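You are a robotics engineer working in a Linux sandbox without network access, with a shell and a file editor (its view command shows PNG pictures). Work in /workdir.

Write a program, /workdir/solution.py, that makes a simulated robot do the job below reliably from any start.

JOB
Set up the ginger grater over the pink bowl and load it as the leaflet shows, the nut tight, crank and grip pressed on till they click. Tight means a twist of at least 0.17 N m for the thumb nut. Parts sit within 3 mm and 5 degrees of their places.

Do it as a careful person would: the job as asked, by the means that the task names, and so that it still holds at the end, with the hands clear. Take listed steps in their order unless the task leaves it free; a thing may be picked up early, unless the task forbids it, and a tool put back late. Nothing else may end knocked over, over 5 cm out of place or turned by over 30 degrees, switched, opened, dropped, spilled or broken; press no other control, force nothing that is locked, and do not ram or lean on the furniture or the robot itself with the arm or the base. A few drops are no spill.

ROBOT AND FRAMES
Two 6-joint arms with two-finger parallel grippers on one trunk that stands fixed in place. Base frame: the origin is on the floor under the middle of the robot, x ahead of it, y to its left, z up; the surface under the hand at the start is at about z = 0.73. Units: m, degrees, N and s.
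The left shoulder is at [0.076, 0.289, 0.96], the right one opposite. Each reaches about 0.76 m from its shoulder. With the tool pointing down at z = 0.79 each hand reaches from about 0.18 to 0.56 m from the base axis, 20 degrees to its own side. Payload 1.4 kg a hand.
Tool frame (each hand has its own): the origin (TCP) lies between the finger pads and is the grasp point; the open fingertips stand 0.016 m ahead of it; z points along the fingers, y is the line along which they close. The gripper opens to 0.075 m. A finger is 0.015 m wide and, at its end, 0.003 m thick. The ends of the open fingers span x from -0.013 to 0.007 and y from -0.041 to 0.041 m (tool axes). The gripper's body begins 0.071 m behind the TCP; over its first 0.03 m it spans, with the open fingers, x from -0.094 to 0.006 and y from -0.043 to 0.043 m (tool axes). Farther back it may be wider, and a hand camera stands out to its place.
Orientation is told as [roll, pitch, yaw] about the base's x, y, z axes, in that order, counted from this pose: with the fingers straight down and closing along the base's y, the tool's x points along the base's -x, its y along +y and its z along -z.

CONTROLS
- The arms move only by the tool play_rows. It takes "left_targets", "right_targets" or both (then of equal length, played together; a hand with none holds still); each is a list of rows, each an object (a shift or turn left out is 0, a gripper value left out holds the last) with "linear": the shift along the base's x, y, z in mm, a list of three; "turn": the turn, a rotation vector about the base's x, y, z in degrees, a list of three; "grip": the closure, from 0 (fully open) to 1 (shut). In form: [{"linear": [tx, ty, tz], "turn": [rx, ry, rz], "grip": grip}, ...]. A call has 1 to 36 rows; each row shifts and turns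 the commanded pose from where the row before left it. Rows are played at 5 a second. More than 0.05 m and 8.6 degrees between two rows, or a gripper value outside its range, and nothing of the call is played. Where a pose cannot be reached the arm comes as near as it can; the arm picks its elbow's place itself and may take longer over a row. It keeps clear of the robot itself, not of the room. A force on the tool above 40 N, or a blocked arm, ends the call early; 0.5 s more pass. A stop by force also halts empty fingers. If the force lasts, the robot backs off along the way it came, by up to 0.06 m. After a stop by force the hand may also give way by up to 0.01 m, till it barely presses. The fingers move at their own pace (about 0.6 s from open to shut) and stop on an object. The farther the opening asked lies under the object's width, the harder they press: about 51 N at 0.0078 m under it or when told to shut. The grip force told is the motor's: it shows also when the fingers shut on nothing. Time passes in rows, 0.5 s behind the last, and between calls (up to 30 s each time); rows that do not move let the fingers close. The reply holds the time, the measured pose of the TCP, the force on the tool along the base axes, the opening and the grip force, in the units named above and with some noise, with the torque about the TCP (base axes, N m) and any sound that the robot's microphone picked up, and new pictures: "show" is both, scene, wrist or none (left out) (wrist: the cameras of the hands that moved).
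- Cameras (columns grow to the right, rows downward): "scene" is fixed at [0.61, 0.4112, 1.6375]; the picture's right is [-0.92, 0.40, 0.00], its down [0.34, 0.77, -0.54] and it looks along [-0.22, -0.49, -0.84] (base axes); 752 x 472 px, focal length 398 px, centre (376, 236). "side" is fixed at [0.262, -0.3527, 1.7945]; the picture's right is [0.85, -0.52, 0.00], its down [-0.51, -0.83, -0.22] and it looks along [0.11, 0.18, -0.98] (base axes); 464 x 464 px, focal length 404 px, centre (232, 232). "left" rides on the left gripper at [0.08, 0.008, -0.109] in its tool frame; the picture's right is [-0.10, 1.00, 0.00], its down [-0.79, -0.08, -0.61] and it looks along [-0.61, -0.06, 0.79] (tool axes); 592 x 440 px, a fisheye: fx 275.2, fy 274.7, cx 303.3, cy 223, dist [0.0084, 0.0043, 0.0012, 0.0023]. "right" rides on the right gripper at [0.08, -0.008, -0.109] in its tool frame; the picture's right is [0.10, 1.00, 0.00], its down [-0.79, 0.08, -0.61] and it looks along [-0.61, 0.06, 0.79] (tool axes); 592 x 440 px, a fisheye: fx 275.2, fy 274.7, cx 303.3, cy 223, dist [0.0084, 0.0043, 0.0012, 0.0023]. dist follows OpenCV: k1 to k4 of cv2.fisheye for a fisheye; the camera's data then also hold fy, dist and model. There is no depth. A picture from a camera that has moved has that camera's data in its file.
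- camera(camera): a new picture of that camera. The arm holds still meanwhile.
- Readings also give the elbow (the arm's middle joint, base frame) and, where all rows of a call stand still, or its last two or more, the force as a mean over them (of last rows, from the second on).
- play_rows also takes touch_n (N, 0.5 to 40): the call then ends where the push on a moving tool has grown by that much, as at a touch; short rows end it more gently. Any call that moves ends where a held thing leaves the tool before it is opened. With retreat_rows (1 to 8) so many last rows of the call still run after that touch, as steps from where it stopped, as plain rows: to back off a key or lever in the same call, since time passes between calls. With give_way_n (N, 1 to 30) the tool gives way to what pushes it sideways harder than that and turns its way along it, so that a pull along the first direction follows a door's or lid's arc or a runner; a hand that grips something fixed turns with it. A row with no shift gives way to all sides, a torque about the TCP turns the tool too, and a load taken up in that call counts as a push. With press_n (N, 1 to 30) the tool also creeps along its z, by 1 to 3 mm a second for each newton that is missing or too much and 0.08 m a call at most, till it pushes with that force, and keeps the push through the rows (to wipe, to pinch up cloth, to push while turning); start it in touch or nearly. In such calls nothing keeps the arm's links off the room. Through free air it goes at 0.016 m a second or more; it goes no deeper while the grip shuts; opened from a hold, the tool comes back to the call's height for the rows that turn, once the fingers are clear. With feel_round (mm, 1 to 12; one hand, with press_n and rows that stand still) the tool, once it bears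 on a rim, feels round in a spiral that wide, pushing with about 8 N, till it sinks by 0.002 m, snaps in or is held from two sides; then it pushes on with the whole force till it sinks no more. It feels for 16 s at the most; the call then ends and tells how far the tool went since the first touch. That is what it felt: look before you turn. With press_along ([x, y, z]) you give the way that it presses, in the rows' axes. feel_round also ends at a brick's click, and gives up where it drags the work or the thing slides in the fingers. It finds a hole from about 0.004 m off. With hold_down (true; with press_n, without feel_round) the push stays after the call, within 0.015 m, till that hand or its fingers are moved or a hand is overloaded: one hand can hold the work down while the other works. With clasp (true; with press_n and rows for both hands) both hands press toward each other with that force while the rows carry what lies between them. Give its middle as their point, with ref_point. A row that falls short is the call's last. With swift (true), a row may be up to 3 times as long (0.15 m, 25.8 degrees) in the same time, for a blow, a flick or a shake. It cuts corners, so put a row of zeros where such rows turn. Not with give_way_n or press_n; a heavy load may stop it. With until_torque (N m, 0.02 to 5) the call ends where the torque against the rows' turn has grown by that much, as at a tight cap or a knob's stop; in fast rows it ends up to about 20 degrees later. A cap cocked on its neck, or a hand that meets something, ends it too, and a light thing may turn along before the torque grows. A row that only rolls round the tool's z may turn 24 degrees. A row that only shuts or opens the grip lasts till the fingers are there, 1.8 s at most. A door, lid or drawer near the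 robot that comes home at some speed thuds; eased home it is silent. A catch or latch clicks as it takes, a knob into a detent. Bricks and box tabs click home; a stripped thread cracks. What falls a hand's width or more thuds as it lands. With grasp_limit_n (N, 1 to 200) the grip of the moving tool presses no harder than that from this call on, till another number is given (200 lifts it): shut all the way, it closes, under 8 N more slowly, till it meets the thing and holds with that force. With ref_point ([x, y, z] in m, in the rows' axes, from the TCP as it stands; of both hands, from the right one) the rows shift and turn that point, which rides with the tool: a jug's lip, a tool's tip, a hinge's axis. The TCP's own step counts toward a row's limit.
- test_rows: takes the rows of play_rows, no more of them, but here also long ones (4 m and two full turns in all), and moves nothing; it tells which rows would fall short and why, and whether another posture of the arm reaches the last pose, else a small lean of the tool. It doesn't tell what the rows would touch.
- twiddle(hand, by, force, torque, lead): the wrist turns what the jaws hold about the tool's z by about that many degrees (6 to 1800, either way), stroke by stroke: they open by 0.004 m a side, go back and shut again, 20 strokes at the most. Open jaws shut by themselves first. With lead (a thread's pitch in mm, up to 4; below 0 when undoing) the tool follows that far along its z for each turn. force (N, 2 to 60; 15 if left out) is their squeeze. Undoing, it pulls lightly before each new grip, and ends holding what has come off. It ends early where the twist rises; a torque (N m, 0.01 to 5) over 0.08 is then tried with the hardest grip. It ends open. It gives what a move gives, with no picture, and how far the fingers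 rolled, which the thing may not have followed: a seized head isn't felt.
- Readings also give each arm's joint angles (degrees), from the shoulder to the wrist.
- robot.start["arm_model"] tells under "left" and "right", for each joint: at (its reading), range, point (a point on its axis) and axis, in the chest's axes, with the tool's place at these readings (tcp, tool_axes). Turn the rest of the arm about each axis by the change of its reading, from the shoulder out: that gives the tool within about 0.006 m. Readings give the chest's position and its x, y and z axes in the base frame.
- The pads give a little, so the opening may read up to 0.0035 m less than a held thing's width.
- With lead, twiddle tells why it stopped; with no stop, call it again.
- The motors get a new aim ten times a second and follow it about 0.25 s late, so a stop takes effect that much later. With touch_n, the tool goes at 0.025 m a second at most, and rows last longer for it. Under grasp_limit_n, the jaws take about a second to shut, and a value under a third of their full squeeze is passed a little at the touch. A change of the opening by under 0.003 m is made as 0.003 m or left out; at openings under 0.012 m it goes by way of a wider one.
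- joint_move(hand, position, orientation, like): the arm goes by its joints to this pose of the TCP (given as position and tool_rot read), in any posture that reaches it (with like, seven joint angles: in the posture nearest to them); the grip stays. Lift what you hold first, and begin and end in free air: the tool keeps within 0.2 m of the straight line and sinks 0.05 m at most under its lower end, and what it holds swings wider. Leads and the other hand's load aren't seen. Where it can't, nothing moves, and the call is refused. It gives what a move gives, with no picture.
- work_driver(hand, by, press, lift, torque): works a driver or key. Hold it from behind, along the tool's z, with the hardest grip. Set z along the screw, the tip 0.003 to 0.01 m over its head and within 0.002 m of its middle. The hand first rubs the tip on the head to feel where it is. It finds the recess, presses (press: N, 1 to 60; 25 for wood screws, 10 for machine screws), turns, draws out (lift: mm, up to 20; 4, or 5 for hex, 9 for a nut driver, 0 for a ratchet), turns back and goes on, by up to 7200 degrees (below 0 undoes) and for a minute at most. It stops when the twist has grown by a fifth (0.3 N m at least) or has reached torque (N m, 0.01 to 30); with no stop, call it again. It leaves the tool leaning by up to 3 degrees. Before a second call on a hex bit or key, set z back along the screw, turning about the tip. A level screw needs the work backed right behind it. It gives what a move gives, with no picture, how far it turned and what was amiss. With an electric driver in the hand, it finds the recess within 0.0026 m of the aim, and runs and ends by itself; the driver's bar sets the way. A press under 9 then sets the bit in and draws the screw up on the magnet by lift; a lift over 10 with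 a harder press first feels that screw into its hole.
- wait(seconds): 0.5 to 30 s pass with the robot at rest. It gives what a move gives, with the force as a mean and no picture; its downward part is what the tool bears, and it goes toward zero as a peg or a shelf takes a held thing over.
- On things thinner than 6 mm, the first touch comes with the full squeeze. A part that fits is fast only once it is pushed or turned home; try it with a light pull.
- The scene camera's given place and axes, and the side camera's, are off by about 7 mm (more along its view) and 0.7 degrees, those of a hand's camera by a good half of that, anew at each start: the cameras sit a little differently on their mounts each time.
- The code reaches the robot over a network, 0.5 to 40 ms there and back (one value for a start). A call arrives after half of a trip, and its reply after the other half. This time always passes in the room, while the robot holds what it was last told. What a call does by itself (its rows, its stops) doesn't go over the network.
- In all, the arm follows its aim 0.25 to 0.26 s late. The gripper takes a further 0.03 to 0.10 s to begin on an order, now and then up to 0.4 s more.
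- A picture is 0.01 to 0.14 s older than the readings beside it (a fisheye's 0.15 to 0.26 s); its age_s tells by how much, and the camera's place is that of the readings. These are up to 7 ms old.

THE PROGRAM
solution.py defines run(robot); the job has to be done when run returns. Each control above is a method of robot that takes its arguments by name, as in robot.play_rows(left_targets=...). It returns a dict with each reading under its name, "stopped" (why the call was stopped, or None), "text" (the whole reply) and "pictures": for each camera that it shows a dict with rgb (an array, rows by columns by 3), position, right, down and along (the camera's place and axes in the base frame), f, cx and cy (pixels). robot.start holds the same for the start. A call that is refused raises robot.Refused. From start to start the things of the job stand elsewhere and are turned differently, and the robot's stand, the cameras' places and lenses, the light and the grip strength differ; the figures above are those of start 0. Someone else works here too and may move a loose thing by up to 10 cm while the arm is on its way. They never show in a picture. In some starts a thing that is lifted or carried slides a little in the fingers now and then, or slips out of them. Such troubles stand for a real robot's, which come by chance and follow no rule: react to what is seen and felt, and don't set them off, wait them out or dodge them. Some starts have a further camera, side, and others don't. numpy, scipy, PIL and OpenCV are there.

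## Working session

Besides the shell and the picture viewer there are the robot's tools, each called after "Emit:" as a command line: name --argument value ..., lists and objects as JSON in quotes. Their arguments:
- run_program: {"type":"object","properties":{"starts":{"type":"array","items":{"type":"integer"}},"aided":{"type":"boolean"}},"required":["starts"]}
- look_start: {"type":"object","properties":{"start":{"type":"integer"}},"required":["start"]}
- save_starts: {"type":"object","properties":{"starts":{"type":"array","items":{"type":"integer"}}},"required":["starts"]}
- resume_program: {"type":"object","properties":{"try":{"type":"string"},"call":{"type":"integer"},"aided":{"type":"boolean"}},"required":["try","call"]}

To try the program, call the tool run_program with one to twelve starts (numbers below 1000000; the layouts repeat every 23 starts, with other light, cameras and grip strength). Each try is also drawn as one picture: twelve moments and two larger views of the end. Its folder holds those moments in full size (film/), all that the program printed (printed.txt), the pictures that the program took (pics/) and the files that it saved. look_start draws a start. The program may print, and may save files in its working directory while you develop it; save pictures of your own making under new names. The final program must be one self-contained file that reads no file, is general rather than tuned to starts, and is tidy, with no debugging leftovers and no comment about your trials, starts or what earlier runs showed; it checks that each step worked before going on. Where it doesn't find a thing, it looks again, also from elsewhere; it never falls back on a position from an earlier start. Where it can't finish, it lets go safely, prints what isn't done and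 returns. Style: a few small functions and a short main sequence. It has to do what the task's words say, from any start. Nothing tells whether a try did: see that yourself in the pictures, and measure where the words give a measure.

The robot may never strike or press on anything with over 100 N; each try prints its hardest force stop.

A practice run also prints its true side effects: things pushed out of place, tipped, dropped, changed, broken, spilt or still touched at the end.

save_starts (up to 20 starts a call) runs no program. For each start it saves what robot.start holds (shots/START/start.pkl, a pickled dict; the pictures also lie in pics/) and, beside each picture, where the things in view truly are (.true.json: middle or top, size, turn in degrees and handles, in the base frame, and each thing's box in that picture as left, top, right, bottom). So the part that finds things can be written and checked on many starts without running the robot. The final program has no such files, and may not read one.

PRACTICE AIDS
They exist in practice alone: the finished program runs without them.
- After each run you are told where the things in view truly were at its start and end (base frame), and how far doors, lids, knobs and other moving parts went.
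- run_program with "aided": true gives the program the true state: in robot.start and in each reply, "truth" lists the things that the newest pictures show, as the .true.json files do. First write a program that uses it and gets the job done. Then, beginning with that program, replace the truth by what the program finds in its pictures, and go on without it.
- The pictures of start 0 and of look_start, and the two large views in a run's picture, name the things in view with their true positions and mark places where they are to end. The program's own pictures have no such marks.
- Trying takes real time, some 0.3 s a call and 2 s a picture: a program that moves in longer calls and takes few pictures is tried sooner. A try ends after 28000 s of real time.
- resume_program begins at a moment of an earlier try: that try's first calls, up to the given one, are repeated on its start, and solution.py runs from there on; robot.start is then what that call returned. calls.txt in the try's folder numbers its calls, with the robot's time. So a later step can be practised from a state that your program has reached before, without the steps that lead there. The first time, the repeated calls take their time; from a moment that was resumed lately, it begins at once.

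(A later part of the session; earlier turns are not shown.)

```bash
cd /workdir; cat src/60_arm.py src/65_plan.py src/67_grasps.py
```

```text
# ---------------------------------------------------------------- moving the arms

MOUNT = {"left": from_step([80.2, 7.94, -108.6, -28.45, -31.37, 91.77]),
         "right": from_step([80.1, -7.85, -108.6, -30.56, -27.72, 81.11])}
PLAY = np.array([0.15, 0.2, 0.2, 0.7, 0.7, 0.7])
FRICTION = np.array([0.1, 0.3, 0.25, 0.2, 0.15, 0.15])


class Arm(Frame):
    """The frame of a tool. The soft joints have an aim and a reading, and truly stand an error off the reading."""

    def __init__(self, world, side):
        super().__init__(Frame(world, shift(*SHOULDER[side]), spread(4, 0.7)), EYE, spread(1, 1, 1, 2.2, 2.2, 2.7))
        self.side, self.error, self.camera = side, np.zeros(6), Frame(self, MOUNT[side], spread(0))
        self.aim = self.read = self.reading()
        self.busy, self.pinch = False, 0.0
        self.follow()

    def reading(self):
        roll, pitch, yaw = self.world.reply[self.side + "_tool_rot"]
        position = np.multiply(self.world.reply[self.side + "_position"], 1000)
        return joints_for(self.side, shift(*position) @ turn("z", yaw) @ turn("y", pitch) @ turn("x", roll) @ turn("y", 180))

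    def follow(self):
        before, self.read, self.width = self.read, self.reading(), self.world.reply[self.side + "_width"] * 1000
        self.loosen(spread(*PLAY) * min(abs(self.read - before).max() / 60, 1))
        self.correct(0)

    def own_slopes(self):
        return joint_slopes(self.side, self.read + self.error)

    def correct(self, step):
        self.error = self.error + step
        self.place = shift(*-SHOULDER[self.side]) @ links(self.side, self.read + self.error)[-1]

    def links(self, joints):
        return self.parent.pose @ shift(*-SHOULDER[self.side]) @ np.array(links(self.side, joints + self.error))

    def joints_for(self, tool):
        return joints_for(self.side, shift(*SHOULDER[self.side]) @ inv(self.parent.pose) @ tool) - self.error

    def strain(self, joints, force, point=(0, 0, 10)):
        """How far the aim has to lead the joints for a point of the tool to push with a force."""
        *frames, tool = self.links(joints)
        point = tool[..., :3, :3] @ point + tool[..., :3, 3]
        return np.stack([(np.cross(point - frame[..., :3, 3], force) * frame[..., :3, axis]).sum(-1)
                         for frame, axis in zip(frames, (2, 1, 1, 1, 2, 0))], -1) / STIFFNESS

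    def fingers(self):
        return [(FINGER, np.diag([1, side, 1, 1]) @ shift(y=self.width / 2)) for side in (1, -1)]

    @property
    def held(self):
        return next((thing for thing in self.world.things if thing.parent is self), None)


def note(world, reply):
    """Takes in what a move gave."""
    world.reply = reply
    world.clicked |= "snap" in reply["text"] or "click" in reply["text"]
    for arm in world.arms:
        arm.follow()
        arm.aim = arm.read if reply["stopped"] else arm.aim
        if (thing := arm.held) and arm.width < 0.4 * arm.pinch:
            lose(thing)
            raise Setback(f"the {thing.name} slipped out of the fingers")
    if reply["stopped"]:
        raise Setback(f"a move was stopped: {reply['stopped']}")


def rows_for(arm, path):
    tools = links(arm.side, path)[-1]
    return [dict(linear=(b - a)[:3, 3].tolist(), turn=to_step(b @ inv(a))[3:].tolist()) for a, b in zip(tools, tools[1:])]


def play(paths, **options):
    """Takes the aim of one arm, or of both, along a path of joint angles."""
    world = next(iter(paths)).world
    rows = {arm: rows_for(arm, np.array([arm.aim, *path])) for arm, path in paths.items()}
    for first in range(0, max(map(len, rows.values())), 36):
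        note(world, world.robot.play_rows(**{arm.side + "_targets": rows[arm][first:first + 36] for arm in rows}, **options))
        for arm, path in paths.items():
            arm.aim = arm.read if f"{arm.side} hand out of reach" in world.reply["text"] else path[-1]
        if "would meet" in world.reply["text"]:
            raise Blocked("the robot was in its own way")


def drive(aims, pace=1.0, still=0):
    """Moves the aim of one arm, or of both, straight to new joint angles."""
    rough = [row for arm, aim in aims.items() for row in rows_for(arm, np.linspace(arm.aim, aim, 9))]
    count = int(8 * max(max(norm(row["linear"]) / 32, norm(row["turn"]) / 6.4) for row in rough) / pace) + 1
    shares = np.minimum(np.arange(1, count + still + 1) / count, 1)
    shares -= 0.04 * np.sin(2 * np.pi * shares) + 0.015 * np.sin(4 * np.pi * shares)
    play({arm: arm.aim + np.outer(shares, aim - arm.aim) for arm, aim in aims.items()})


def set_jaws(arm, width, squeeze=200):
    rows = [dict(grip=float(np.clip(1 - width / 75, 0, 1))), {}]
    note(arm.world, arm.world.robot.play_rows(**{arm.side + "_targets": rows}, grasp_limit_n=squeeze))


def nudge(arm, tool, pace=0.25):
    """Moves the aim by nearly as much as the tool is off a pose."""
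    drive({arm: arm.aim + 0.8 * (arm.joints_for(tool) - arm.read)}, pace)


def slide(arm, way, length, push, stride=4):
    """Moves the tool along a line, pushing harder where it sticks. Tells how far it got."""
    start, trim, gone, force = arm.pose, arm.aim - arm.read, 0.0, 0.0
    while force <= push and gone < length:
        goal = arm.joints_for(shift(*way * min(gone + stride, length + 1.5)) @ start)
        drive({arm: goal + trim + arm.strain(goal, force * way)}, 0.15)
        before, gone = gone, (arm.pose - start)[:3, 3] @ way
        force = force + 1.5 if gone - before < 1.2 else max(force - 1.5, 0) if gone - before > 1.5 * stride else force
    return gone


def settle(arm, tool, tolerance=0.8, tries=4):
    for _ in range(tries):
        miss = to_step(inv(tool) @ arm.pose)
        if norm(miss[:3]) < tolerance and norm(miss[3:]) < 1.5 * tolerance:
            return
        nudge(arm, tool)


def glide(arm, tool, pace=0.3):
    """A short, straight move through free air."""
    goal = np.clip(arm.joints_for(tool), LOWEST - 1, HIGHEST + 1)
    drive({arm: goal + FRICTION * np.tanh((goal - arm.read) / 0.3)}, pace)


def photograph(arm):
    return View(arm.world.robot.camera(camera=arm.side)["pictures"][arm.side], arm.camera)


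def calibrate_camera(arm):
    """Finds how the camera sits on the hand from its picture of the open fingers."""
    view, guess = photograph(arm), inv(MOUNT[arm.side])
    doubt = carry(MOUNT[arm.side]) @ spread(4, 4, 6, 0.3, 0.3, 0.3) @ carry(MOUNT[arm.side]).T
    fits = [fit(view, arm.fingers(), guess, doubt, shift(z=z) @ guess, 24, reaches=(8, 4, 2, 2)) for z in (-10, -5, 0, 5, 10)]
    arm.camera.place, arm.lens = inv(max(fits, key=lambda found: found.merit).pose), view


# ---------------------------------------------------------------- keeping clear

def finger_balls():
    for z in (14.6, 9, 2, -7, -18, -32, -50):
        radius = np.interp(z, (-58, -40, -14.5, 12.5), (11.5, 8.3, 3.2, 1.4))
        for x in np.linspace(radius - 5.6 - 0.8 * max(12.5 - z, 0), 8 - radius, 4):
            yield from ((x, radius, z, radius, 0.5), (x, -radius, z, radius, -0.5))


HAND_BALLS = np.array([*finger_balls(), *((x, y, -73, 18, 0) for x in (-80, -56, -32, -8) for y in (-29, 0, 29)),
                       (20, 0, -135, 12, 0), (50, 0, -128, 10, 0), (84, 0, -113, 21, 0), (-44, 0, -112, 32, 0), (-44, 0, -166, 38, 0),
                       (-15, 29, -54, 9, 0.5), (-15, -29, -54, 9, -0.5)])
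ARM_BALLS = [(1, (0, 0, 170), 42), (1, (0, 0, 264), 52), *((2, (x, 0, 55), 45) for x in (60, 120, 180)),
             (3, (0, 0, 0), 50), (3, (70, 0, 66), 38), (3, (30, 0, 50), 38)]
TRUNK = Shape([box((-200, 154), both(440), (805, 880)), *(lathe([(860, 62), (1005, 62)], shift(60, y)) for y in (300, -300))])
FAR = 40.0


def hand_balls(tools, widths):
    centres = HAND_BALLS[:, :3] + np.multiply.outer(widths, np.outer(HAND_BALLS[:, 4], (0, 1, 0)))
    return at(tools, centres), HAND_BALLS[:, 3]


def arm_balls(arm, joints, widths, load=None):
    """Centres and radii of balls that fill the arm, and what it carries, at each set of joint angles."""
    frames = arm.links(joints)
    balls = [(at(frames[link], [centre]), [radius]) for link, centre, radius in ARM_BALLS] + [hand_balls(frames[-1], widths)]
    if load:
        balls.append((at(frames[-1] @ load.place, load.kind.skin), np.full(len(load.kind.skin), 2)))
    return np.concatenate([centres for centres, _ in balls], -2), np.concatenate([radii for _, radii in balls])


def gap_to(placed, centres, radii):
    """For each set of balls, the least gap to any of the placed shapes."""
    points, sizes = centres.reshape(-1, 3), np.resize(radii, centres.size // 3)
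    gaps = np.full(len(points), FAR)
    for shape, pose in placed:
        middle, reach = at(pose, shape.middle), abs(pose[:3, :3]) @ shape.half + FAR
        near = np.flatnonzero((abs(points[:, 0] - middle[0]) < reach[0] + sizes) & (abs(points[:, 1] - middle[1]) < reach[1] + sizes))
        local = at(inv(pose), points[near])
        gap = norm(np.maximum(abs(local - shape.middle) - shape.half, 0))
        close = gap - sizes[near] < 25
        gap[close] = np.maximum(gap[close], shape.gap(local[close]))
        gaps[near] = np.minimum(gaps[near], gap - sizes[near])
    return gaps.reshape(centres.shape[:-1]).min(-1)


def obstacles(world, *ignored):
    return [(TRUNK, EYE)] + [(t.shape, t.pose) for t in world.things if t.known and t not in ignored]


def fence_gap(world, centres, radii):
    """How far each set of balls stays within a funnel round the robot and the parts; other things may stand beyond it."""
    inside = np.vstack([[(-300, -650), (-300, 650), (330, -480), (330, 480), (500, 0)], world.table,
                        *(t.middle[:2] for t in world.things if t.known > 1 and not len(world.table))])
    planes = ConvexHull(inside).equations
    beyond = (centres[..., :2] @ planes[:, :2].T + planes[:, 2]).max(-1)
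    return (20 + 0.45 * (centres[..., 2] - TABLE) - beyond - radii).min(-1)


def gap_to_arm(arm, joints, centres, radii):
    others, sizes = arm_balls(arm, np.array(joints), arm.width)
    apart = [(cdist(centres.reshape(-1, 3), other) - sizes).min(1).reshape(len(centres), -1) for other in others]
    return (apart - radii).min((0, 2)) - 10


def clearance(arm, joints, booked=()):
    """For each set of joint angles, how far the arm and its load stay from everything, and from where the other arm will be."""
    centres, radii = arm_balls(arm, joints, arm.width, arm.held)
    return np.min([gap_to(obstacles(arm.world, arm.held), centres, radii), gap_to_arm(arm.other, [arm.other.read, *booked], centres, radii),
                   (centres[..., 2] - radii).min(1) - TABLE, fence_gap(arm.world, centres, radii) + 20], 0)


def waypoints(arm, ends):
    """Joint angles over the two ends of a way, and round about the line between them."""
    chance = arm.world.chance
    lifts = shift(*chance.uniform(20, 160, 50) * chance.normal((0, 0, 1), (0.3, 0.3, 0), (50, 3)).T)
    lifted = arm.joints_for(lifts @ np.tile(arm.links(ends)[-1], (25, 1, 1)) @ shift(z=-chance.exponential(25, 50)))
    between = ends[0] + chance.uniform(-0.2, 1.2, (300, 1)).clip(0, 1) * (ends[1] - ends[0])
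    between += chance.uniform(3, 35, (300, 1)) * chance.normal((0, -0.5, 0, 0, 0, 0), 1, (300, 6))
    return np.clip(np.vstack([lifted, between]), LOWEST + 3, HIGHEST - 3)


def route(arm, goal, margin=24):
    """Joint angles to pass through on the way to the goal."""
    ends = np.array([arm.read, goal])
    tight = clearance(arm, ends)

    def free(path):
        return clearance(arm, path) >= np.minimum((tight - 3 + margin / 40 * cdist(path, ends, "chebyshev")).min(1), margin)

    nodes = waypoints(arm, ends)
    nodes = np.vstack([ends, nodes[free(nodes)][:130]])
    lengths, tried = cdist(nodes, nodes) + 15, set()
    for _ in range(500):
        cost, toward = dijkstra(lengths, indices=1, return_predecessors=True)
        if np.isinf(cost[0]):
            break
        stops = [0]
        while stops[-1] != 1:
            stops.append(toward[stops[-1]])
        for a, b in zip(stops, stops[1:]):
            if (a, b) not in tried and not free(np.linspace(nodes[a], nodes[b], 4 + int(norm(nodes[a] - nodes[b]) / 2.5))).all():
                lengths[[a, b]] += 3
                lengths[a, b] = lengths[b, a] = np.inf
                break
            tried.add((a, b))
        else:
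            return nodes[stops[1:]]
    if margin < 10:
        raise Blocked(f"the {arm.side} arm has no free way")
    return route(arm, goal, margin - 8)


def travel(arm, goal):
    for joints in route(arm, goal):
        drive({arm: joints}, 0.7 if arm.held else 1, still=1)
        if abs(arm.read - joints).max() > 5:
            arm.aim = arm.read
            raise Blocked(f"the {arm.side} arm was held up")


def rest(arm):
    joints = np.array([math.copysign(20, SHOULDER[arm.side][1]), -10, 110, 65, 0, 0])
    if abs(arm.read - joints).max() > 3 and not arm.busy:
        travel(arm, joints)


def viewpoints(arm, target, things, across, nearest, booked):
    """Joint angles from which the arm's camera sees much of the things, looking across the given directions; best first."""
    low, high, chance = np.array([-180, 110, -180, nearest, -30, -35]), np.array([180, 180, 180, nearest + 200, -8, 35]), arm.world.chance

    def rate(draws):
        bearing, lean, roll, distance, up, aside = (low + (high - low) * draws).T
        eyes = (shift(*target) @ turn("z", bearing) @ turn("y", lean) @ turn("z", roll)
                @ shift(z=-distance) @ turn("x", up) @ turn("y", aside))
        joints = arm.joints_for(eyes @ inv(arm.camera.place))
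        marks = sum(1.5 * np.log(norm(np.cross(unit(target - eyes[:, :3, 3]), way)) + 0.1) for way in across)
        marks = marks - np.log(distance) - norm(joints - arm.read) / 400 - 99
        fine = slack(joints) > 4
        marks[fine] += 99 + np.minimum(clearance(arm, joints[fine], booked) - 24, 0)
        return marks, joints, eyes

    def seen(eye):
        lines = [visible_lines(arm.lens, [(t.shape, EYE)], inv(eye) @ t.pose, blockers_for(eye, [t], [arm.other])) for t in things]
        return sum(np.log(weights.sum() + 1) for *_, weights, _ in lines)

    draws = chance.uniform(0, 1, (4000, 6))
    draws = draws[np.argsort(-rate(draws)[0])[:30]]
    for scale in np.geomspace(0.15, 0.04, 8):
        tries = np.clip(draws + np.linspace(0, scale, 16)[:, None, None] * chance.normal(0, (0.4, 1, 0.4, 2, 3, 3), (16, 30, 6)), 0, 1)
        draws = tries[rate(tries.reshape(-1, 6))[0].reshape(16, 30).argmax(0), np.arange(30)]
    found = [(mark + seen(eye), joints) for mark, joints, eye in zip(*rate(draws)) if mark > -14]
    return [joints for _, joints in sorted(found, key=lambda pair: -pair[0])]


def point_camera(arm, target, things=(), across=(), nearest=150, booked=()):
    for joints in viewpoints(arm, target, things, across, nearest, booked)[:5]:
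        with contextlib.suppress(Blocked):
            return travel(arm, joints)
    raise Blocked(f"the {arm.side} camera finds no place to look from")


# ---------------------------------------------------------------- choosing grasps

LIFT = (0, 0, 35)


def opening(width, spare=24):
    return np.minimum(width + spare, 75)


@functools.cache
def sound_grasps(kind):
    """Which of a kind's grasps keep the rest of the hand off the part."""
    gaps = [gap_to([(kind.shape, EYE)], *hand_balls(kind.grasps @ shift(z=-back), widths))
            for back, widths in ((0, kind.widths + 6), (0, opening(kind.widths)), (15, opening(kind.widths)))]
    return np.min(gaps, 0) > 1


def elbow_room(arm, thing, joints, widths):
    """How much room the arm has round it while it handles a thing, for each set of joint angles."""
    centres, radii = arm_balls(arm, joints, widths)
    gaps = [gap_to(obstacles(arm.world, thing), centres, radii), 4 * ((centres[..., 2] - 1.2 * radii).min(1) - TABLE),
            15 + fence_gap(arm.world, centres, radii) / 4]
    return np.min(gaps + [gap_to_arm(arm.other, [arm.other.read], centres, radii)] if arm.other.busy else gaps, 0)


def grasp_costs(arm, thing, poses, away, spare=24, push=(0, 0, 0), kind=None):
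    """How awkward it is to hold the thing, by pose, fold and grasp, and to move it away so far."""
    kind = kind or thing.kind
    if len(poses) > 4:
        return np.vstack([grasp_costs(arm, thing, poses[i:i + 4], away, spare, push, kind) for i in range(0, len(poses), 4)])
    tools = (np.array(poses)[:, None] @ kind.folds)[:, :, None] @ kind.grasps
    costs = np.full(tools.shape[:3], np.inf)
    index = np.argwhere(sound_grasps(kind) & (tools[..., 2, 2] < 0.1))
    tools = tools[tuple(index.T)]
    joints = arm.joints_for(np.array([tools, tools @ shift(z=-45), shift(*away) @ tools]))
    strain = arm.strain(joints[0], push) if norm(push) else 0 * joints[0]
    room = np.minimum(slack(joints).min(0), slack(joints[0] + strain))
    keep = room > 2
    if keep.any():
        widths = np.tile(opening(kind.widths[index[keep, 2]], spare), 3)
        gap = elbow_room(arm, thing, joints[:, keep].reshape(-1, 6), widths).reshape(3, -1).min(0)
        tilt = np.degrees(np.arccos(np.clip(-tools[keep, 2, 2], -1, 1)))
        effort = norm(strain[keep]) / 15 if norm(push) else tilt / 45
        costs[tuple(index[keep].T)] = np.where(gap > 2.5, 10 / room[keep] + 12 / np.maximum(gap, 1) + effort ** 2, np.inf)
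    return costs + (kind.widths < 10)


def best_grasp(arm, thing, kind, push=(0, 0, 0), angle=0):
    """The tool's place, and the width, to push a fitted thing with, or to turn it clockwise."""
    before, after = grasp_costs(arm, thing, [thing.pose, thing.pose @ turn("z", -angle)], (0, 0, 0), 20, push, kind)
    costs = before + np.minimum(after, 10)
    if np.isinf(costs.min()):
        raise Setback(f"the {arm.side} hand cannot get at the {thing.name}")
    fold, grasp = np.unravel_index(costs.argmin(), costs.shape)
    return kind.folds[fold] @ kind.grasps[grasp], kind.widths[grasp]


def lifting_cost(thing, *without):
    """How awkward it is at best to pick a thing up, or would be without some others."""
    known = {other: other.known for other in without}
    for other in without:
        other.known = 0.0
    cost = min(grasp_costs(arm, thing, [thing.pose], LIFT).min() for arm in thing.world.arms if not arm.busy)
    for other in without:
        other.known = known[other]
    return cost


def hindrance(thing):
    """The neighbour, if any, that has to make way before a thing can be picked up."""
    world, cost = thing.world, lifting_cost(thing)
    neighbours = [t for t in world.loose if t not in (thing, world.base, world.drum) and norm(t.middle - thing.middle) < 200]
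    if cost > 7:
        costs = {t: lifting_cost(thing, t) + 7 for t in neighbours if lifting_cost(t) < 7}
        return min((t for t in costs if costs[t] < cost), key=costs.get, default=None)


def on_top(world, points):
    """How far each set of points lies within the part of the table that the things stood on at first."""
    planes = ConvexHull(world.table).equations
    return -(points[..., :2] @ planes[:, :2].T + planes[:, 2]).max((-2, -1))


def free_spots(thing, *kept):
    """Random poses on the table in which a thing is well clear of all others, and of the room that is kept free."""
    world, kind = thing.world, thing.kind
    spots = world.chance.uniform(world.table.min(0), world.table.max(0), (3000, 2))
    spots = spots[np.hypot(spots[:, 0] - 60, abs(spots[:, 1]) - 300) < 580]
    poses = on_table(*spots.T, world.chance.uniform(0, 360, len(spots))) @ kind.rests[0]
    skins = at(poses, kind.skin)
    gaps = gap_to(obstacles(world, thing) + [(BASE.shape, pose) for pose in (*world.kept, *kept)], skins, np.zeros(len(kind.skin)))
    gaps = np.minimum(gaps, on_top(world, skins) + 18)
    return poses[gaps > np.clip(np.sort(gaps)[-80], 10, 30)][:500]


def next_hop(thing, goal):
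    """The arm, grasp and width to pick a thing up with, and where to put it down for another grasp if that pays.
    The goal tells what each grasp costs each arm in the end."""
    arms = [arm for arm in thing.world.arms if not arm.busy]
    here = np.array([grasp_costs(arm, thing, [thing.pose], LIFT)[0] for arm in arms])
    here *= thing.world.chance.uniform(1, 1.15, here.shape)
    ahead = final = np.array([goal(arm) for arm in arms])
    if (here + final[:, None]).min() > 8:
        spots = free_spots(thing)[:3000 // len(thing.kind.folds)]
        there = np.hstack([[grasp_costs(arm, thing, some, LIFT).min(1) for arm in arms] for some in np.array_split(spots, 1 + len(spots) // 5)])
        for _ in range(3):
            via = there + (there + ahead[:, None]).min((0, 2))[:, None] + 2
            ahead = np.minimum(final, via.min(1, initial=np.inf))
    costs = here + ahead[:, None]
    if np.isinf(costs.min()):
        raise Setback(f"no grasp suits the {thing.name}")
    index, fold, grasp = np.unravel_index(costs.argmin(), costs.shape)
    stop = spots[via[index, :, grasp].argmin()] if ahead[index, grasp] < final[index, grasp] else None
    return arms[index], thing.kind.folds[fold] @ thing.kind.grasps[grasp], thing.kind.widths[grasp], stop
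```

```bash
cd /workdir; cat src/70_find.py
```

```text
# ---------------------------------------------------------------- finding things

def patches(view):
    """The tint and the convex outline of each coloured patch that stands mostly free of others, largest first."""
    found, coloured = [], cv2.dilate(view.tints[[RED, PINK]].max(0), np.ones((3, 3)))
    for tint, levels in ((RED, (0.5, 2)), (PINK, (0.7,)), (TAN, (0.5, 1.2, 2.2)), (GLASS, (0.5, 1.1)), (DARK, (0.9, 1.3, 1.6))):
        for level in levels:
            mask = view.tints[tint] > level + (tint == DARK) * coloured
            mask = cv2.morphologyEx(mask.astype(np.uint8), cv2.MORPH_OPEN, np.ones((3, 3)))
            mask = cv2.morphologyEx(mask, cv2.MORPH_CLOSE, np.ones((9, 9) if tint in (DARK, GLASS) else (1, 1)))
            for edge in cv2.findContours(mask, cv2.RETR_EXTERNAL, cv2.CHAIN_APPROX_NONE)[0]:
                outline = cv2.convexHull(edge)[:, 0].astype(np.float32)
                area, centre = cv2.contourArea(outline), centre_of(outline)
                if area < 40 or any(t == tint and abs(a / area - 1) < 0.2 and norm(c - centre) < 4 for a, c, t, _ in found):
                    continue
                if tint in (RED, PINK) or (sample(coloured, edge + 3 * unit(edge - centre)) > 0.5).mean() < 0.25:
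                    found.append((area, centre, tint, outline))
    return [patch[2:] for patch in sorted(found, key=lambda patch: -patch[0])]


def centre_of(outline):
    moments = cv2.moments(outline)
    return np.array([moments["m10"], moments["m01"]], np.float32) / (moments["m00"] + 1e-9)


def likeness(view, patch, pose, outline):
    """How much an outline has in common with that of a shape's tinted patch, middle on middle."""
    own = cv2.convexHull(view.project(at(pose, patch)).astype(np.float32))[:, 0]
    common = cv2.intersectConvexConvex(own - centre_of(own), outline - centre_of(outline))[0]
    return common / (cv2.contourArea(own) + cv2.contourArea(outline) - common)


def lay_on_ray(eye, ray, stance, point):
    """The pose on the table in which a point of a thing in the given stance lies on a camera's ray."""
    point, ray = at(stance, point), eye[:3, :3] @ ray
    return shift(*eye[:3, 3] + ray * (TABLE + point[2] - eye[2, 3]) / min(ray[2], -0.1) - point) @ stance


def sighting(view, outline, thing, patch, pose):
    """A patch read as a thing near some pose: how well it fits, the kind, the pose on the table, the pose in the camera's frame."""
    eye, shape = view.camera.pose, thing.shape
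    matrix, way = carry(inv(pose) @ shift(*at(pose, patch.mean(0)))), np.argmax(thing.rests[:, 2, :3] @ pose[2, :3])
    found = fit(view, [(shape, EYE)], inv(eye) @ pose, matrix @ spread(5, 5, 5, 2, 2, 10) @ matrix.T, inv(eye) @ pose, 8)
    quality = found.merit * likeness(view, patch, found.pose, outline) ** 0.5 * found.support / (found.support + 6)
    stance = turn("z", yaw_of(eye @ found.pose @ inv(thing.rests[way]))) @ thing.rests[way]
    pose = lay_on_ray(eye, unit(at(found.pose, shape.middle)), stance, shape.middle)
    return quality * (1 if way < len(thing.kind.rests) else 0.93), thing.kind, pose, found.pose


def sightings(view, outline, thing, patch):
    """The ways to read a patch as a thing."""
    eye, kind, world = view.camera.pose, thing.kind, thing.world
    ray, middle = view.rays(centre_of(outline)), (patch.max(0) + patch.min(0)) / 2
    poses = [lay_on_ray(eye, ray, turn("z", yaw) @ rest, middle)
             for rest in thing.rests for yaw in range(0, 360 // len(kind.folds) if rest[2, 2] > 0.9 else 360, 15)]
    spot = poses[0][:3, 3]
    if spot[0] < 100 or unit(spot - eye[:3, 3])[2] > -0.45 or min(norm(spot - shoulder) for shoulder in SHOULDER.values()) > 850:
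        return []
    if len(world.table) and on_top(world, spot[None]) < -130:
        return []
    alike = np.array([likeness(view, patch, inv(eye) @ pose, outline) for pose in poses])
    found = [sighting(view, outline, thing, patch, poses[i]) for i in np.argsort(-alike)[:6 + 4 * len(thing.rests)]
             if alike[i] > max(0.5, alike.max() - 0.2)]
    if found and kind.twin is not None:
        found.append(sighting(view, outline, thing, patch, eye @ max(found, key=lambda s: s[0])[3] @ kind.twin))
    return [s for s in found if s[0] > 0.35]


def turned_alike(kind, pose, other):
    return np.trace(inv(pose) @ other @ kind.folds, axis1=1, axis2=2).max() > 3.8


def lay_down(thing, pose, doubt=30):
    thing.put(thing.world, pose, spread(0))
    thing.loosen(spread(doubt, doubt, 0.3, 0.5, 0.5, doubt / 2))


def lose(thing):
    """Takes a thing to lie somewhere under where it was last."""
    lay_down(thing, on_table(*thing.pose[:2, 3]) @ thing.kind.rests[0])
    thing.known, thing.lead, thing.rests = 0.01, 0.0, thing.kind.falls


def take_in(view, found):
    """Takes in the readings of one patch, best first. What more pictures show, and show better, overrules the rest."""
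    world, (quality, kind, pose, _) = view.camera.world, found[0]
    spot = at(pose, kind.shape.middle)
    world.sighted.append((quality, view.number, kind, spot))
    backing = sorted(s[:2] for s in world.sighted if s[2] is kind and norm(s[3] - spot) < 35)
    evidence = sum({number: quality for quality, number in backing}.values())
    apart = {t: norm(t.middle - spot) for t in world.things if t.known}
    rivals = [t for t in apart if apart[t] < (40 if t.kind is kind else 22) and t is not world.cradle]
    thing = min((t for t in world.loose if t.kind is kind), key=lambda t: apart[t] - 99 if t in rivals else t.known)
    if thing not in rivals:
        if any(t.known > evidence or t not in world.loose for t in [thing, *rivals]):
            return
        for rival in rivals:
            rival.known = 0.0
        lay_down(thing, pose)
        thing.lead = 0.0
    for_it, against = ([s for s in found if s[1] is kind and turned_alike(kind, s[2], thing.pose) == alike] + [(0.3,)]
                       for alike in (True, False))
    thing.lead += for_it[0][0] - against[0][0]
    if thing.lead < 0:
        thing.lead, for_it = -thing.lead, against
        lay_down(thing, for_it[0][2])
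    if len(for_it) > 1:
        thing.known = max(thing.known, evidence)
        observe(view, thing, start=for_it[0][3])


def scan(view):
    """Takes in every loose thing that a picture shows."""
    world = view.camera.world
    for tint, outline in patches(view):
        things = {t.kind: t for t in sorted(world.loose, key=lambda t: len(t.rests)) if t.shape.tint == tint}
        if found := [s for thing in things.values() for patch in thing.shape.patches for s in sightings(view, outline, thing, patch)]:
            take_in(view, sorted(found, key=lambda s: -s[0]))


def nearest_arm(thing):
    return min(thing.world.arms, key=lambda arm: (arm.busy, norm(thing.middle - SHOULDER[arm.side])))


def inspect(thing):
    """Looks at a loose thing from near by, and forgets it if it is not seen."""
    world, spot, known = thing.world, thing.middle, thing.known
    arm = nearest_arm(thing)
    rest(arm.other)
    point_camera(arm, spot, [thing], unit(world.chance.normal(EYE[:2, :3], 0.5)), 150 + norm(thing.shape.half))
    view, thing.known = photograph(arm), 0.01
    world.sighted = [s for s in world.sighted if norm(s[3] - spot) > 35]
    scan(view)
    if thing.known < 0.5:
        found = observe(view, thing)
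        thing.known = 0.6 * (found.score > SEEN + 2.5 / (found.support + 1))
    if thing.known and norm(thing.middle - spot) < 35:
        thing.known += known
    elif len(world.table) and thing.kind not in (BASE, DRUM):
        thing.rests = thing.kind.falls
        scan(view)


def overviews(world):
    """Takes the two cameras over the table in turn, three times in slightly different ways."""
    for offset in (0, 12, -12):
        for arm, outward in ((world.left, 1), (world.right, -1)):
            for bearing, reach, rise, tilt in ((0, 330, 60, 18), (35, 320, 60, 12), (0, 240, -20, -15), (-35, 300, 60, 12)):
                tool = shift(*SHOULDER[arm.side]) @ turn("z", bearing * outward + offset) @ shift(reach, 0, rise)
                with contextlib.suppress(Setback):
                    rest(arm.other)
                    travel(arm, arm.joints_for(tool @ turn("y", 180 - tilt - offset / 2)).clip(LOWEST + 3, HIGHEST - 3))
                    yield photograph(arm)


def find(*things):
    """Looks round till the things are known, and which way round they lie."""
    views, looks = overviews(things[0].world), dict.fromkeys(things, 0)
    for count in itertools.count():
        while unsure := [t for t in things if t.known and (t.known < 1 or t.lead < 0.12) and looks[t] < 4]:
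            if count < 8 and len(things) > 1:
                break
            looks[unsure[0]] += 1
            with contextlib.suppress(Setback):
                inspect(unsure[0])
        missing = [t.name for t in things if t.known < 1]
        if not missing and not unsure:
            return
        if not (view := next(views, None)):
            raise Setback("not found: " + ", ".join(missing))
        scan(view)


def locate(thing):
    """Makes sure of a loose thing before it is picked up."""
    if thing.known:
        inspect(thing)
    find(thing)


def survey(world):
    for arm in world.arms:
        rest(arm)
        calibrate_camera(arm)
    find(*world.loose)
    world.cradle.put(world.drum, inv(CRADLED), spread(0))
    world.cradle.hang_on(world)
    world.cradle.known = 1.0
    world.table = np.vstack([at(t.pose, t.shape.corners)[:, :2] for t in world.things])
```

```bash
cd /workdir; cat src/75_handle.py
```

```text
# ---------------------------------------------------------------- picking up and putting down

class Seat:
    """Where a thing belongs on its host, and for how long a stretch it slides in; the first grasp may leave it short by so much."""

    def __init__(self, thing, host, place, depth, push=9, clear=20, mouth=8, short=0, handicap=0, arm=None):
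        self.thing, self.host, self.place, self.depth, self.push, self.short = thing, host, place, depth, push, short
        self.clear, self.mouth, self.handicap, self.arm, self.fold = depth + clear, depth + mouth, handicap, arm, EYE

    @property
    def pose(self):
        return self.host.pose @ self.place @ self.fold

    @property
    def miss(self):
        return to_step(inv(self.pose) @ self.thing.pose)

    @property
    def up(self):
        return (EYE if self.host is self.thing.world else self.pose)[:3, 2]

    def over(self, height, aside=EYE):
        """The pose of the tool that holds the thing so high over the seat."""
        return shift(*height * self.up) @ self.pose @ aside @ inv(self.thing.place)

    def costs(self, arm):
        pose = self.pose @ shift(z=self.short)
        costs = grasp_costs(arm, self.thing, [pose], pose[:3, 2] * (self.clear - self.short), 10)[0].min(0)
        return costs + (self.handicap if self.arm in (None, arm) else np.inf)


def look(arm, *things):
    """Takes a picture, and tells whether it shows the last of the things."""
    view, world = photograph(arm), arm.world
    grater = [t for t in world.things if t is world.base or t.fitted]
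    together = list(dict.fromkeys(t for t in (*things, *grater) if t in grater))
    if things[0] in grater and len(together) > 1:
        observe(view, *together)
    return [observe(view, thing).score > SEEN for thing in things][-1]


def make_sure(arm, thing):
    """Checks from close by that a loose thing is still there, and lies the way round that it was taken to."""
    view, eye, twin = photograph(arm), arm.camera.pose, thing.kind.twin
    found = observe(view, thing)
    if found.score < SEEN:
        thing.known, thing.lead = 0.01, 0.0
        raise Setback(f"the {thing.name} is not where it was")
    if twin is not None:
        turned = best_fit(view, [(thing.shape, EYE)], found.pose @ twin, spread(2, 2), blockers_for(eye, [thing], [arm]))
        if turned.merit > found.merit + 0.07:
            lay_down(thing, thing.pose @ twin, 4)
            thing.lead = 1.0
            raise Setback(f"the {thing.name} lies the other way round")


def take_hold(arm, thing, grasp, width):
    set_jaws(arm, opening(width))
    travel(arm, arm.joints_for(thing.pose @ grasp @ shift(z=-50)))
    for back in (22, 0, 0):
        if back and not thing.fitted:
            make_sure(arm, thing)
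        else:
            look(arm, thing)
        glide(arm, thing.pose @ grasp @ shift(z=-back))
    settle(arm, thing.pose @ grasp)
    arm.busy = True
    set_jaws(arm, 0, thing.kind.squeeze)
    if not -min(4.5, 0.75 * width) < arm.width - width < 3:
        raise Setback(f"the fingers did not close on the {thing.name}")


def pick(arm, thing, grasp, width):
    take_hold(arm, thing, grasp, width)
    thing.hang_on(arm)
    thing.loosen(spread(1.5, 3))
    arm.pinch, thing.rests = arm.width, thing.kind.rests
    glide(arm, shift(*LIFT) @ arm.pose)
    look(arm, thing)


def let_go(arm, parent=None):
    drive({arm: arm.read}, 0.4)
    if arm.held:
        arm.held.hang_on(parent)
    arm.busy = False
    set_jaws(arm, arm.width + 14)
    glide(arm, arm.pose @ shift(z=-45))


def carry_to(arm, seat):
    """Carries the held thing to just over its seat, turned the way that suits the arm best."""
    thing = seat.thing
    joints = arm.joints_for(np.array([seat.over(height, thing.kind.folds) for height in (seat.short, seat.clear)]))
    room, gap = slack(joints).min(0), elbow_room(arm, thing, joints[0], arm.width + 12)
    best = np.argmax(np.minimum(room, 20) + gap - norm(joints[0] - arm.read) / 20 + 10 * np.minimum(np.minimum(room, gap), 3))
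    seat.fold = seat.fold @ thing.kind.folds[best]
    travel(arm, joints[1, best])


def set_down(arm, pose):
    thing = arm.held
    seat = Seat(thing, arm.world, pose, 0, clear=LIFT[2])
    carry_to(arm, seat)
    look(arm, thing)
    glide(arm, seat.over(16))
    for height in (12, 8, 5):
        nudge(arm, seat.over(height))
    slide(arm, -seat.up, 16, 2)
    let_go(arm, arm.world)
    lay_down(thing, shift(*(thing.pose - pose)[:2, 3]) @ pose, 8)


def rake_path(arm, thing):
    """Joint angles that lay the fingertips over a thing's far edge, by choice near an end, and draw them back."""
    x, y, _ = thing.middle - SHOULDER[arm.side]
    outward = shift(*thing.middle) @ turn("z", np.degrees(math.atan2(y, x)))
    points = np.mgrid[-40:40, -22:23:22, -20:20].reshape(3, -1).T
    points = points[thing.shape.gap(at(inv(thing.pose) @ outward, points)) < 0]
    edges = [max(points[points[:, 1] == side], key=sum) for side in np.unique(points[:, 1])]
    tools = np.array([shift(*edge) @ turn("y", pitch) @ turn("z", roll) @ shift(z=-16)
                      for edge in edges for pitch in range(115, 165, 3) for roll in (-90, 90)])
    joints = arm.joints_for(outward @ shift((6, 6, -35, -75), 0, (24, 0, 0, 0))[:, None] @ tools)
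    gaps = elbow_room(arm, thing, joints.reshape(-1, 6), 0).reshape(4, -1).min(0)
    marks = np.where(slack(joints).min(0) > 2, np.minimum(gaps, 25) + abs(tools[:, 1, 3]) / 3, -np.inf)
    if np.isinf(marks.max()):
        raise Setback(f"the {thing.name} is out of reach")
    return joints[:, marks.argmax()]


def rake(arm, thing):
    """Draws a low thing that no grasp reaches nearer, or first makes room for that."""
    path = rake_path(arm, thing)
    over, touch, _, end = arm.links(path)[-1]
    for other in arm.world.loose:
        if other not in (thing, arm.world.base) and gap_to([(other.shape, other.pose)], *arm_balls(arm, path, 0)).min() < 10:
            return clear_away(other, on_table(*other.middle[:2]), on_table(*end[:2, 3]))
    over, pull = inv(thing.pose) @ over, (end - touch)[:3, 3]
    set_jaws(arm, 0)
    travel(arm, path[0])
    look(arm, thing)
    settle(arm, thing.pose @ over)
    slide(arm, -EYE[2, :3], 35, 2)
    goals = arm.joints_for(shift(*np.outer(pull, np.linspace(0, 1, 20))) @ arm.pose)
    play({arm: goals + arm.strain(goals, 2 * unit(pull) - (0, 0, 3))})
    glide(arm, shift(*LIFT) @ arm.pose)
    lay_down(thing, shift(*pull / 2) @ thing.pose)


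def fetch(thing, goal, pick_up=True):
    """Hands a thing on by way of the table till one grasp takes it to its goal. Tells the arm for that grasp."""
    for _ in range(6):
        locate(thing)
        if neighbour := hindrance(thing):
            clear_away(neighbour, on_table(*thing.middle[:2]), on_table(*neighbour.middle[:2]))
            continue
        if np.isinf(lifting_cost(thing)) and thing.middle[2] < TABLE + 16:
            rake(nearest_arm(thing), thing)
            continue
        arm, grasp, width, stop = next_hop(thing, goal)
        if stop is not None or pick_up:
            rest(arm.other)
            pick(arm, thing, grasp, width)
        if stop is None:
            return arm
        set_down(arm, stop)
    raise Setback(f"the {thing.name} does not get to where it is needed")


def put_aside(arm, spots):
    """Sets the held thing down on the handiest of the spots."""
    thing = arm.held
    joints = arm.joints_for((shift(z=[[0], [LIFT[2]]]) @ spots)[:, :, None] @ thing.kind.folds @ inv(thing.place))
    room = slack(joints).min(0)
    spot, fold = np.nonzero(room > 2)
    gap = elbow_room(arm, thing, joints[0, spot, fold], arm.width + 14)
    if not (gap > 2).any():
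        raise Setback(f"there is no room to put the {thing.name} down")
    costs = 10 / room[spot, fold] + 12 / np.maximum(gap - 2, 0.01) + norm(spots[spot, :3, 3] - thing.middle) / 300
    set_down(arm, spots[spot[costs.argmin()]])


def clear_away(thing, *kept):
    spots = free_spots(thing, *kept)
    put_aside(fetch(thing, lambda arm: grasp_costs(arm, thing, spots[:60], LIFT).min((0, 1), initial=np.inf)), spots)


# ---------------------------------------------------------------- fitting things

def watch(seat, arms):
    return any([look(arm, seat.host, seat.thing) for arm in arms])


def frame_mouth(arm, seat):
    """Brings the other hand's camera to bear on where the thing goes in."""
    mouth = at(seat.pose, (0, 0, seat.mouth))
    across = [seat.up, unit(mouth - arm.camera.pose[:3, 3])]
    if not arm.other.busy:
        with contextlib.suppress(Blocked):
            point_camera(arm.other, mouth, [seat.thing, seat.host], across, booked=[arm.joints_for(seat.over(seat.short))])
    watch(seat, [arm.other])


def enter(arm, seat, until):
    """Finds the way into the seat by light touches that spiral out from where the pictures show it."""
    watch(seat, [arm])
    frame_mouth(arm, seat)
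    if not any(look(each, seat.host) for each in (arm.other, arm)):
        raise Setback(f"the {seat.host.name} is not where it was")
    glide(arm, seat.over(seat.depth + 9))
    for touch in range(16):
        if touch % 6 == 5:
            frame_mouth(arm, seat)
        aside = turn("z", 137.5 * touch) @ shift(0.55 * touch ** 0.5) @ turn("z", 1.2 * math.sin(touch) - 137.5 * touch)
        for height in (6, 4.5, 3, 1.5, 0):
            nudge(arm, seat.over(seat.depth + height, aside))
            if height == 6:
                hover = arm.aim
            if height == 6 and touch % 3 == 2 or height in (6, 3) and touch == 0:
                watch(seat, arm.world.arms)
        trim = arm.aim - arm.read
        slide(arm, -seat.up, seat.miss[2] - until, 2)
        if seat.miss[2] < until + 2:
            return drive({arm: arm.read + trim}, 0.25)
        drive({arm: hover + (hover - arm.read) / 2}, 0.25)
        seat.thing.loosen(spread(0.3, 0.7))
    raise Setback(f"the {seat.thing.name} does not go in")


def insert(arm, seat):
    carry_to(arm, seat)
    enter(arm, seat, max(seat.depth - 7, 0))
    slide(arm, -seat.up, seat.miss[2] + (4 if seat.push else 3 - seat.short), seat.push)
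    if seat.miss[2] > seat.short + 4:
        slide(arm, seat.up, seat.clear - seat.miss[2], 15)
        raise Setback(f"the {seat.thing.name} sticks")
    let_go(arm, seat.host)
    confirm(seat)


def fit_part(seat):
    insert(fetch(seat.thing, seat.costs), seat)


def confirm(seat):
    """Takes the thing as fitted, if a camera sees it so."""
    thing, arms = seat.thing, seat.thing.world.arms
    play = spread(2, 2, 0.5, 3, 3, 0) if not seat.push else spread(0.4, 0.4, 4, 1, 1, 3) if seat.short else spread(0.4, 0.5)
    thing.put(seat.host, seat.place @ shift(z=np.clip(seat.miss[2], 0, seat.short * bool(seat.push))), play)
    seat.host.loosen(spread(0.5, 0.8) * seat.host.fitted)
    if watch(seat, arms):
        return
    for arm in [arm for arm in arms if not arm.busy] * 2:
        with contextlib.suppress(Blocked):
            rest(arm.other)
            point_camera(arm, thing.middle, [thing], [unit(thing.middle - arm.camera.pose[:3, 3])])
            if watch(seat, [arm]):
                return
    lose(thing)
    raise Setback(f"the {thing.name} is not seen in its place")
```

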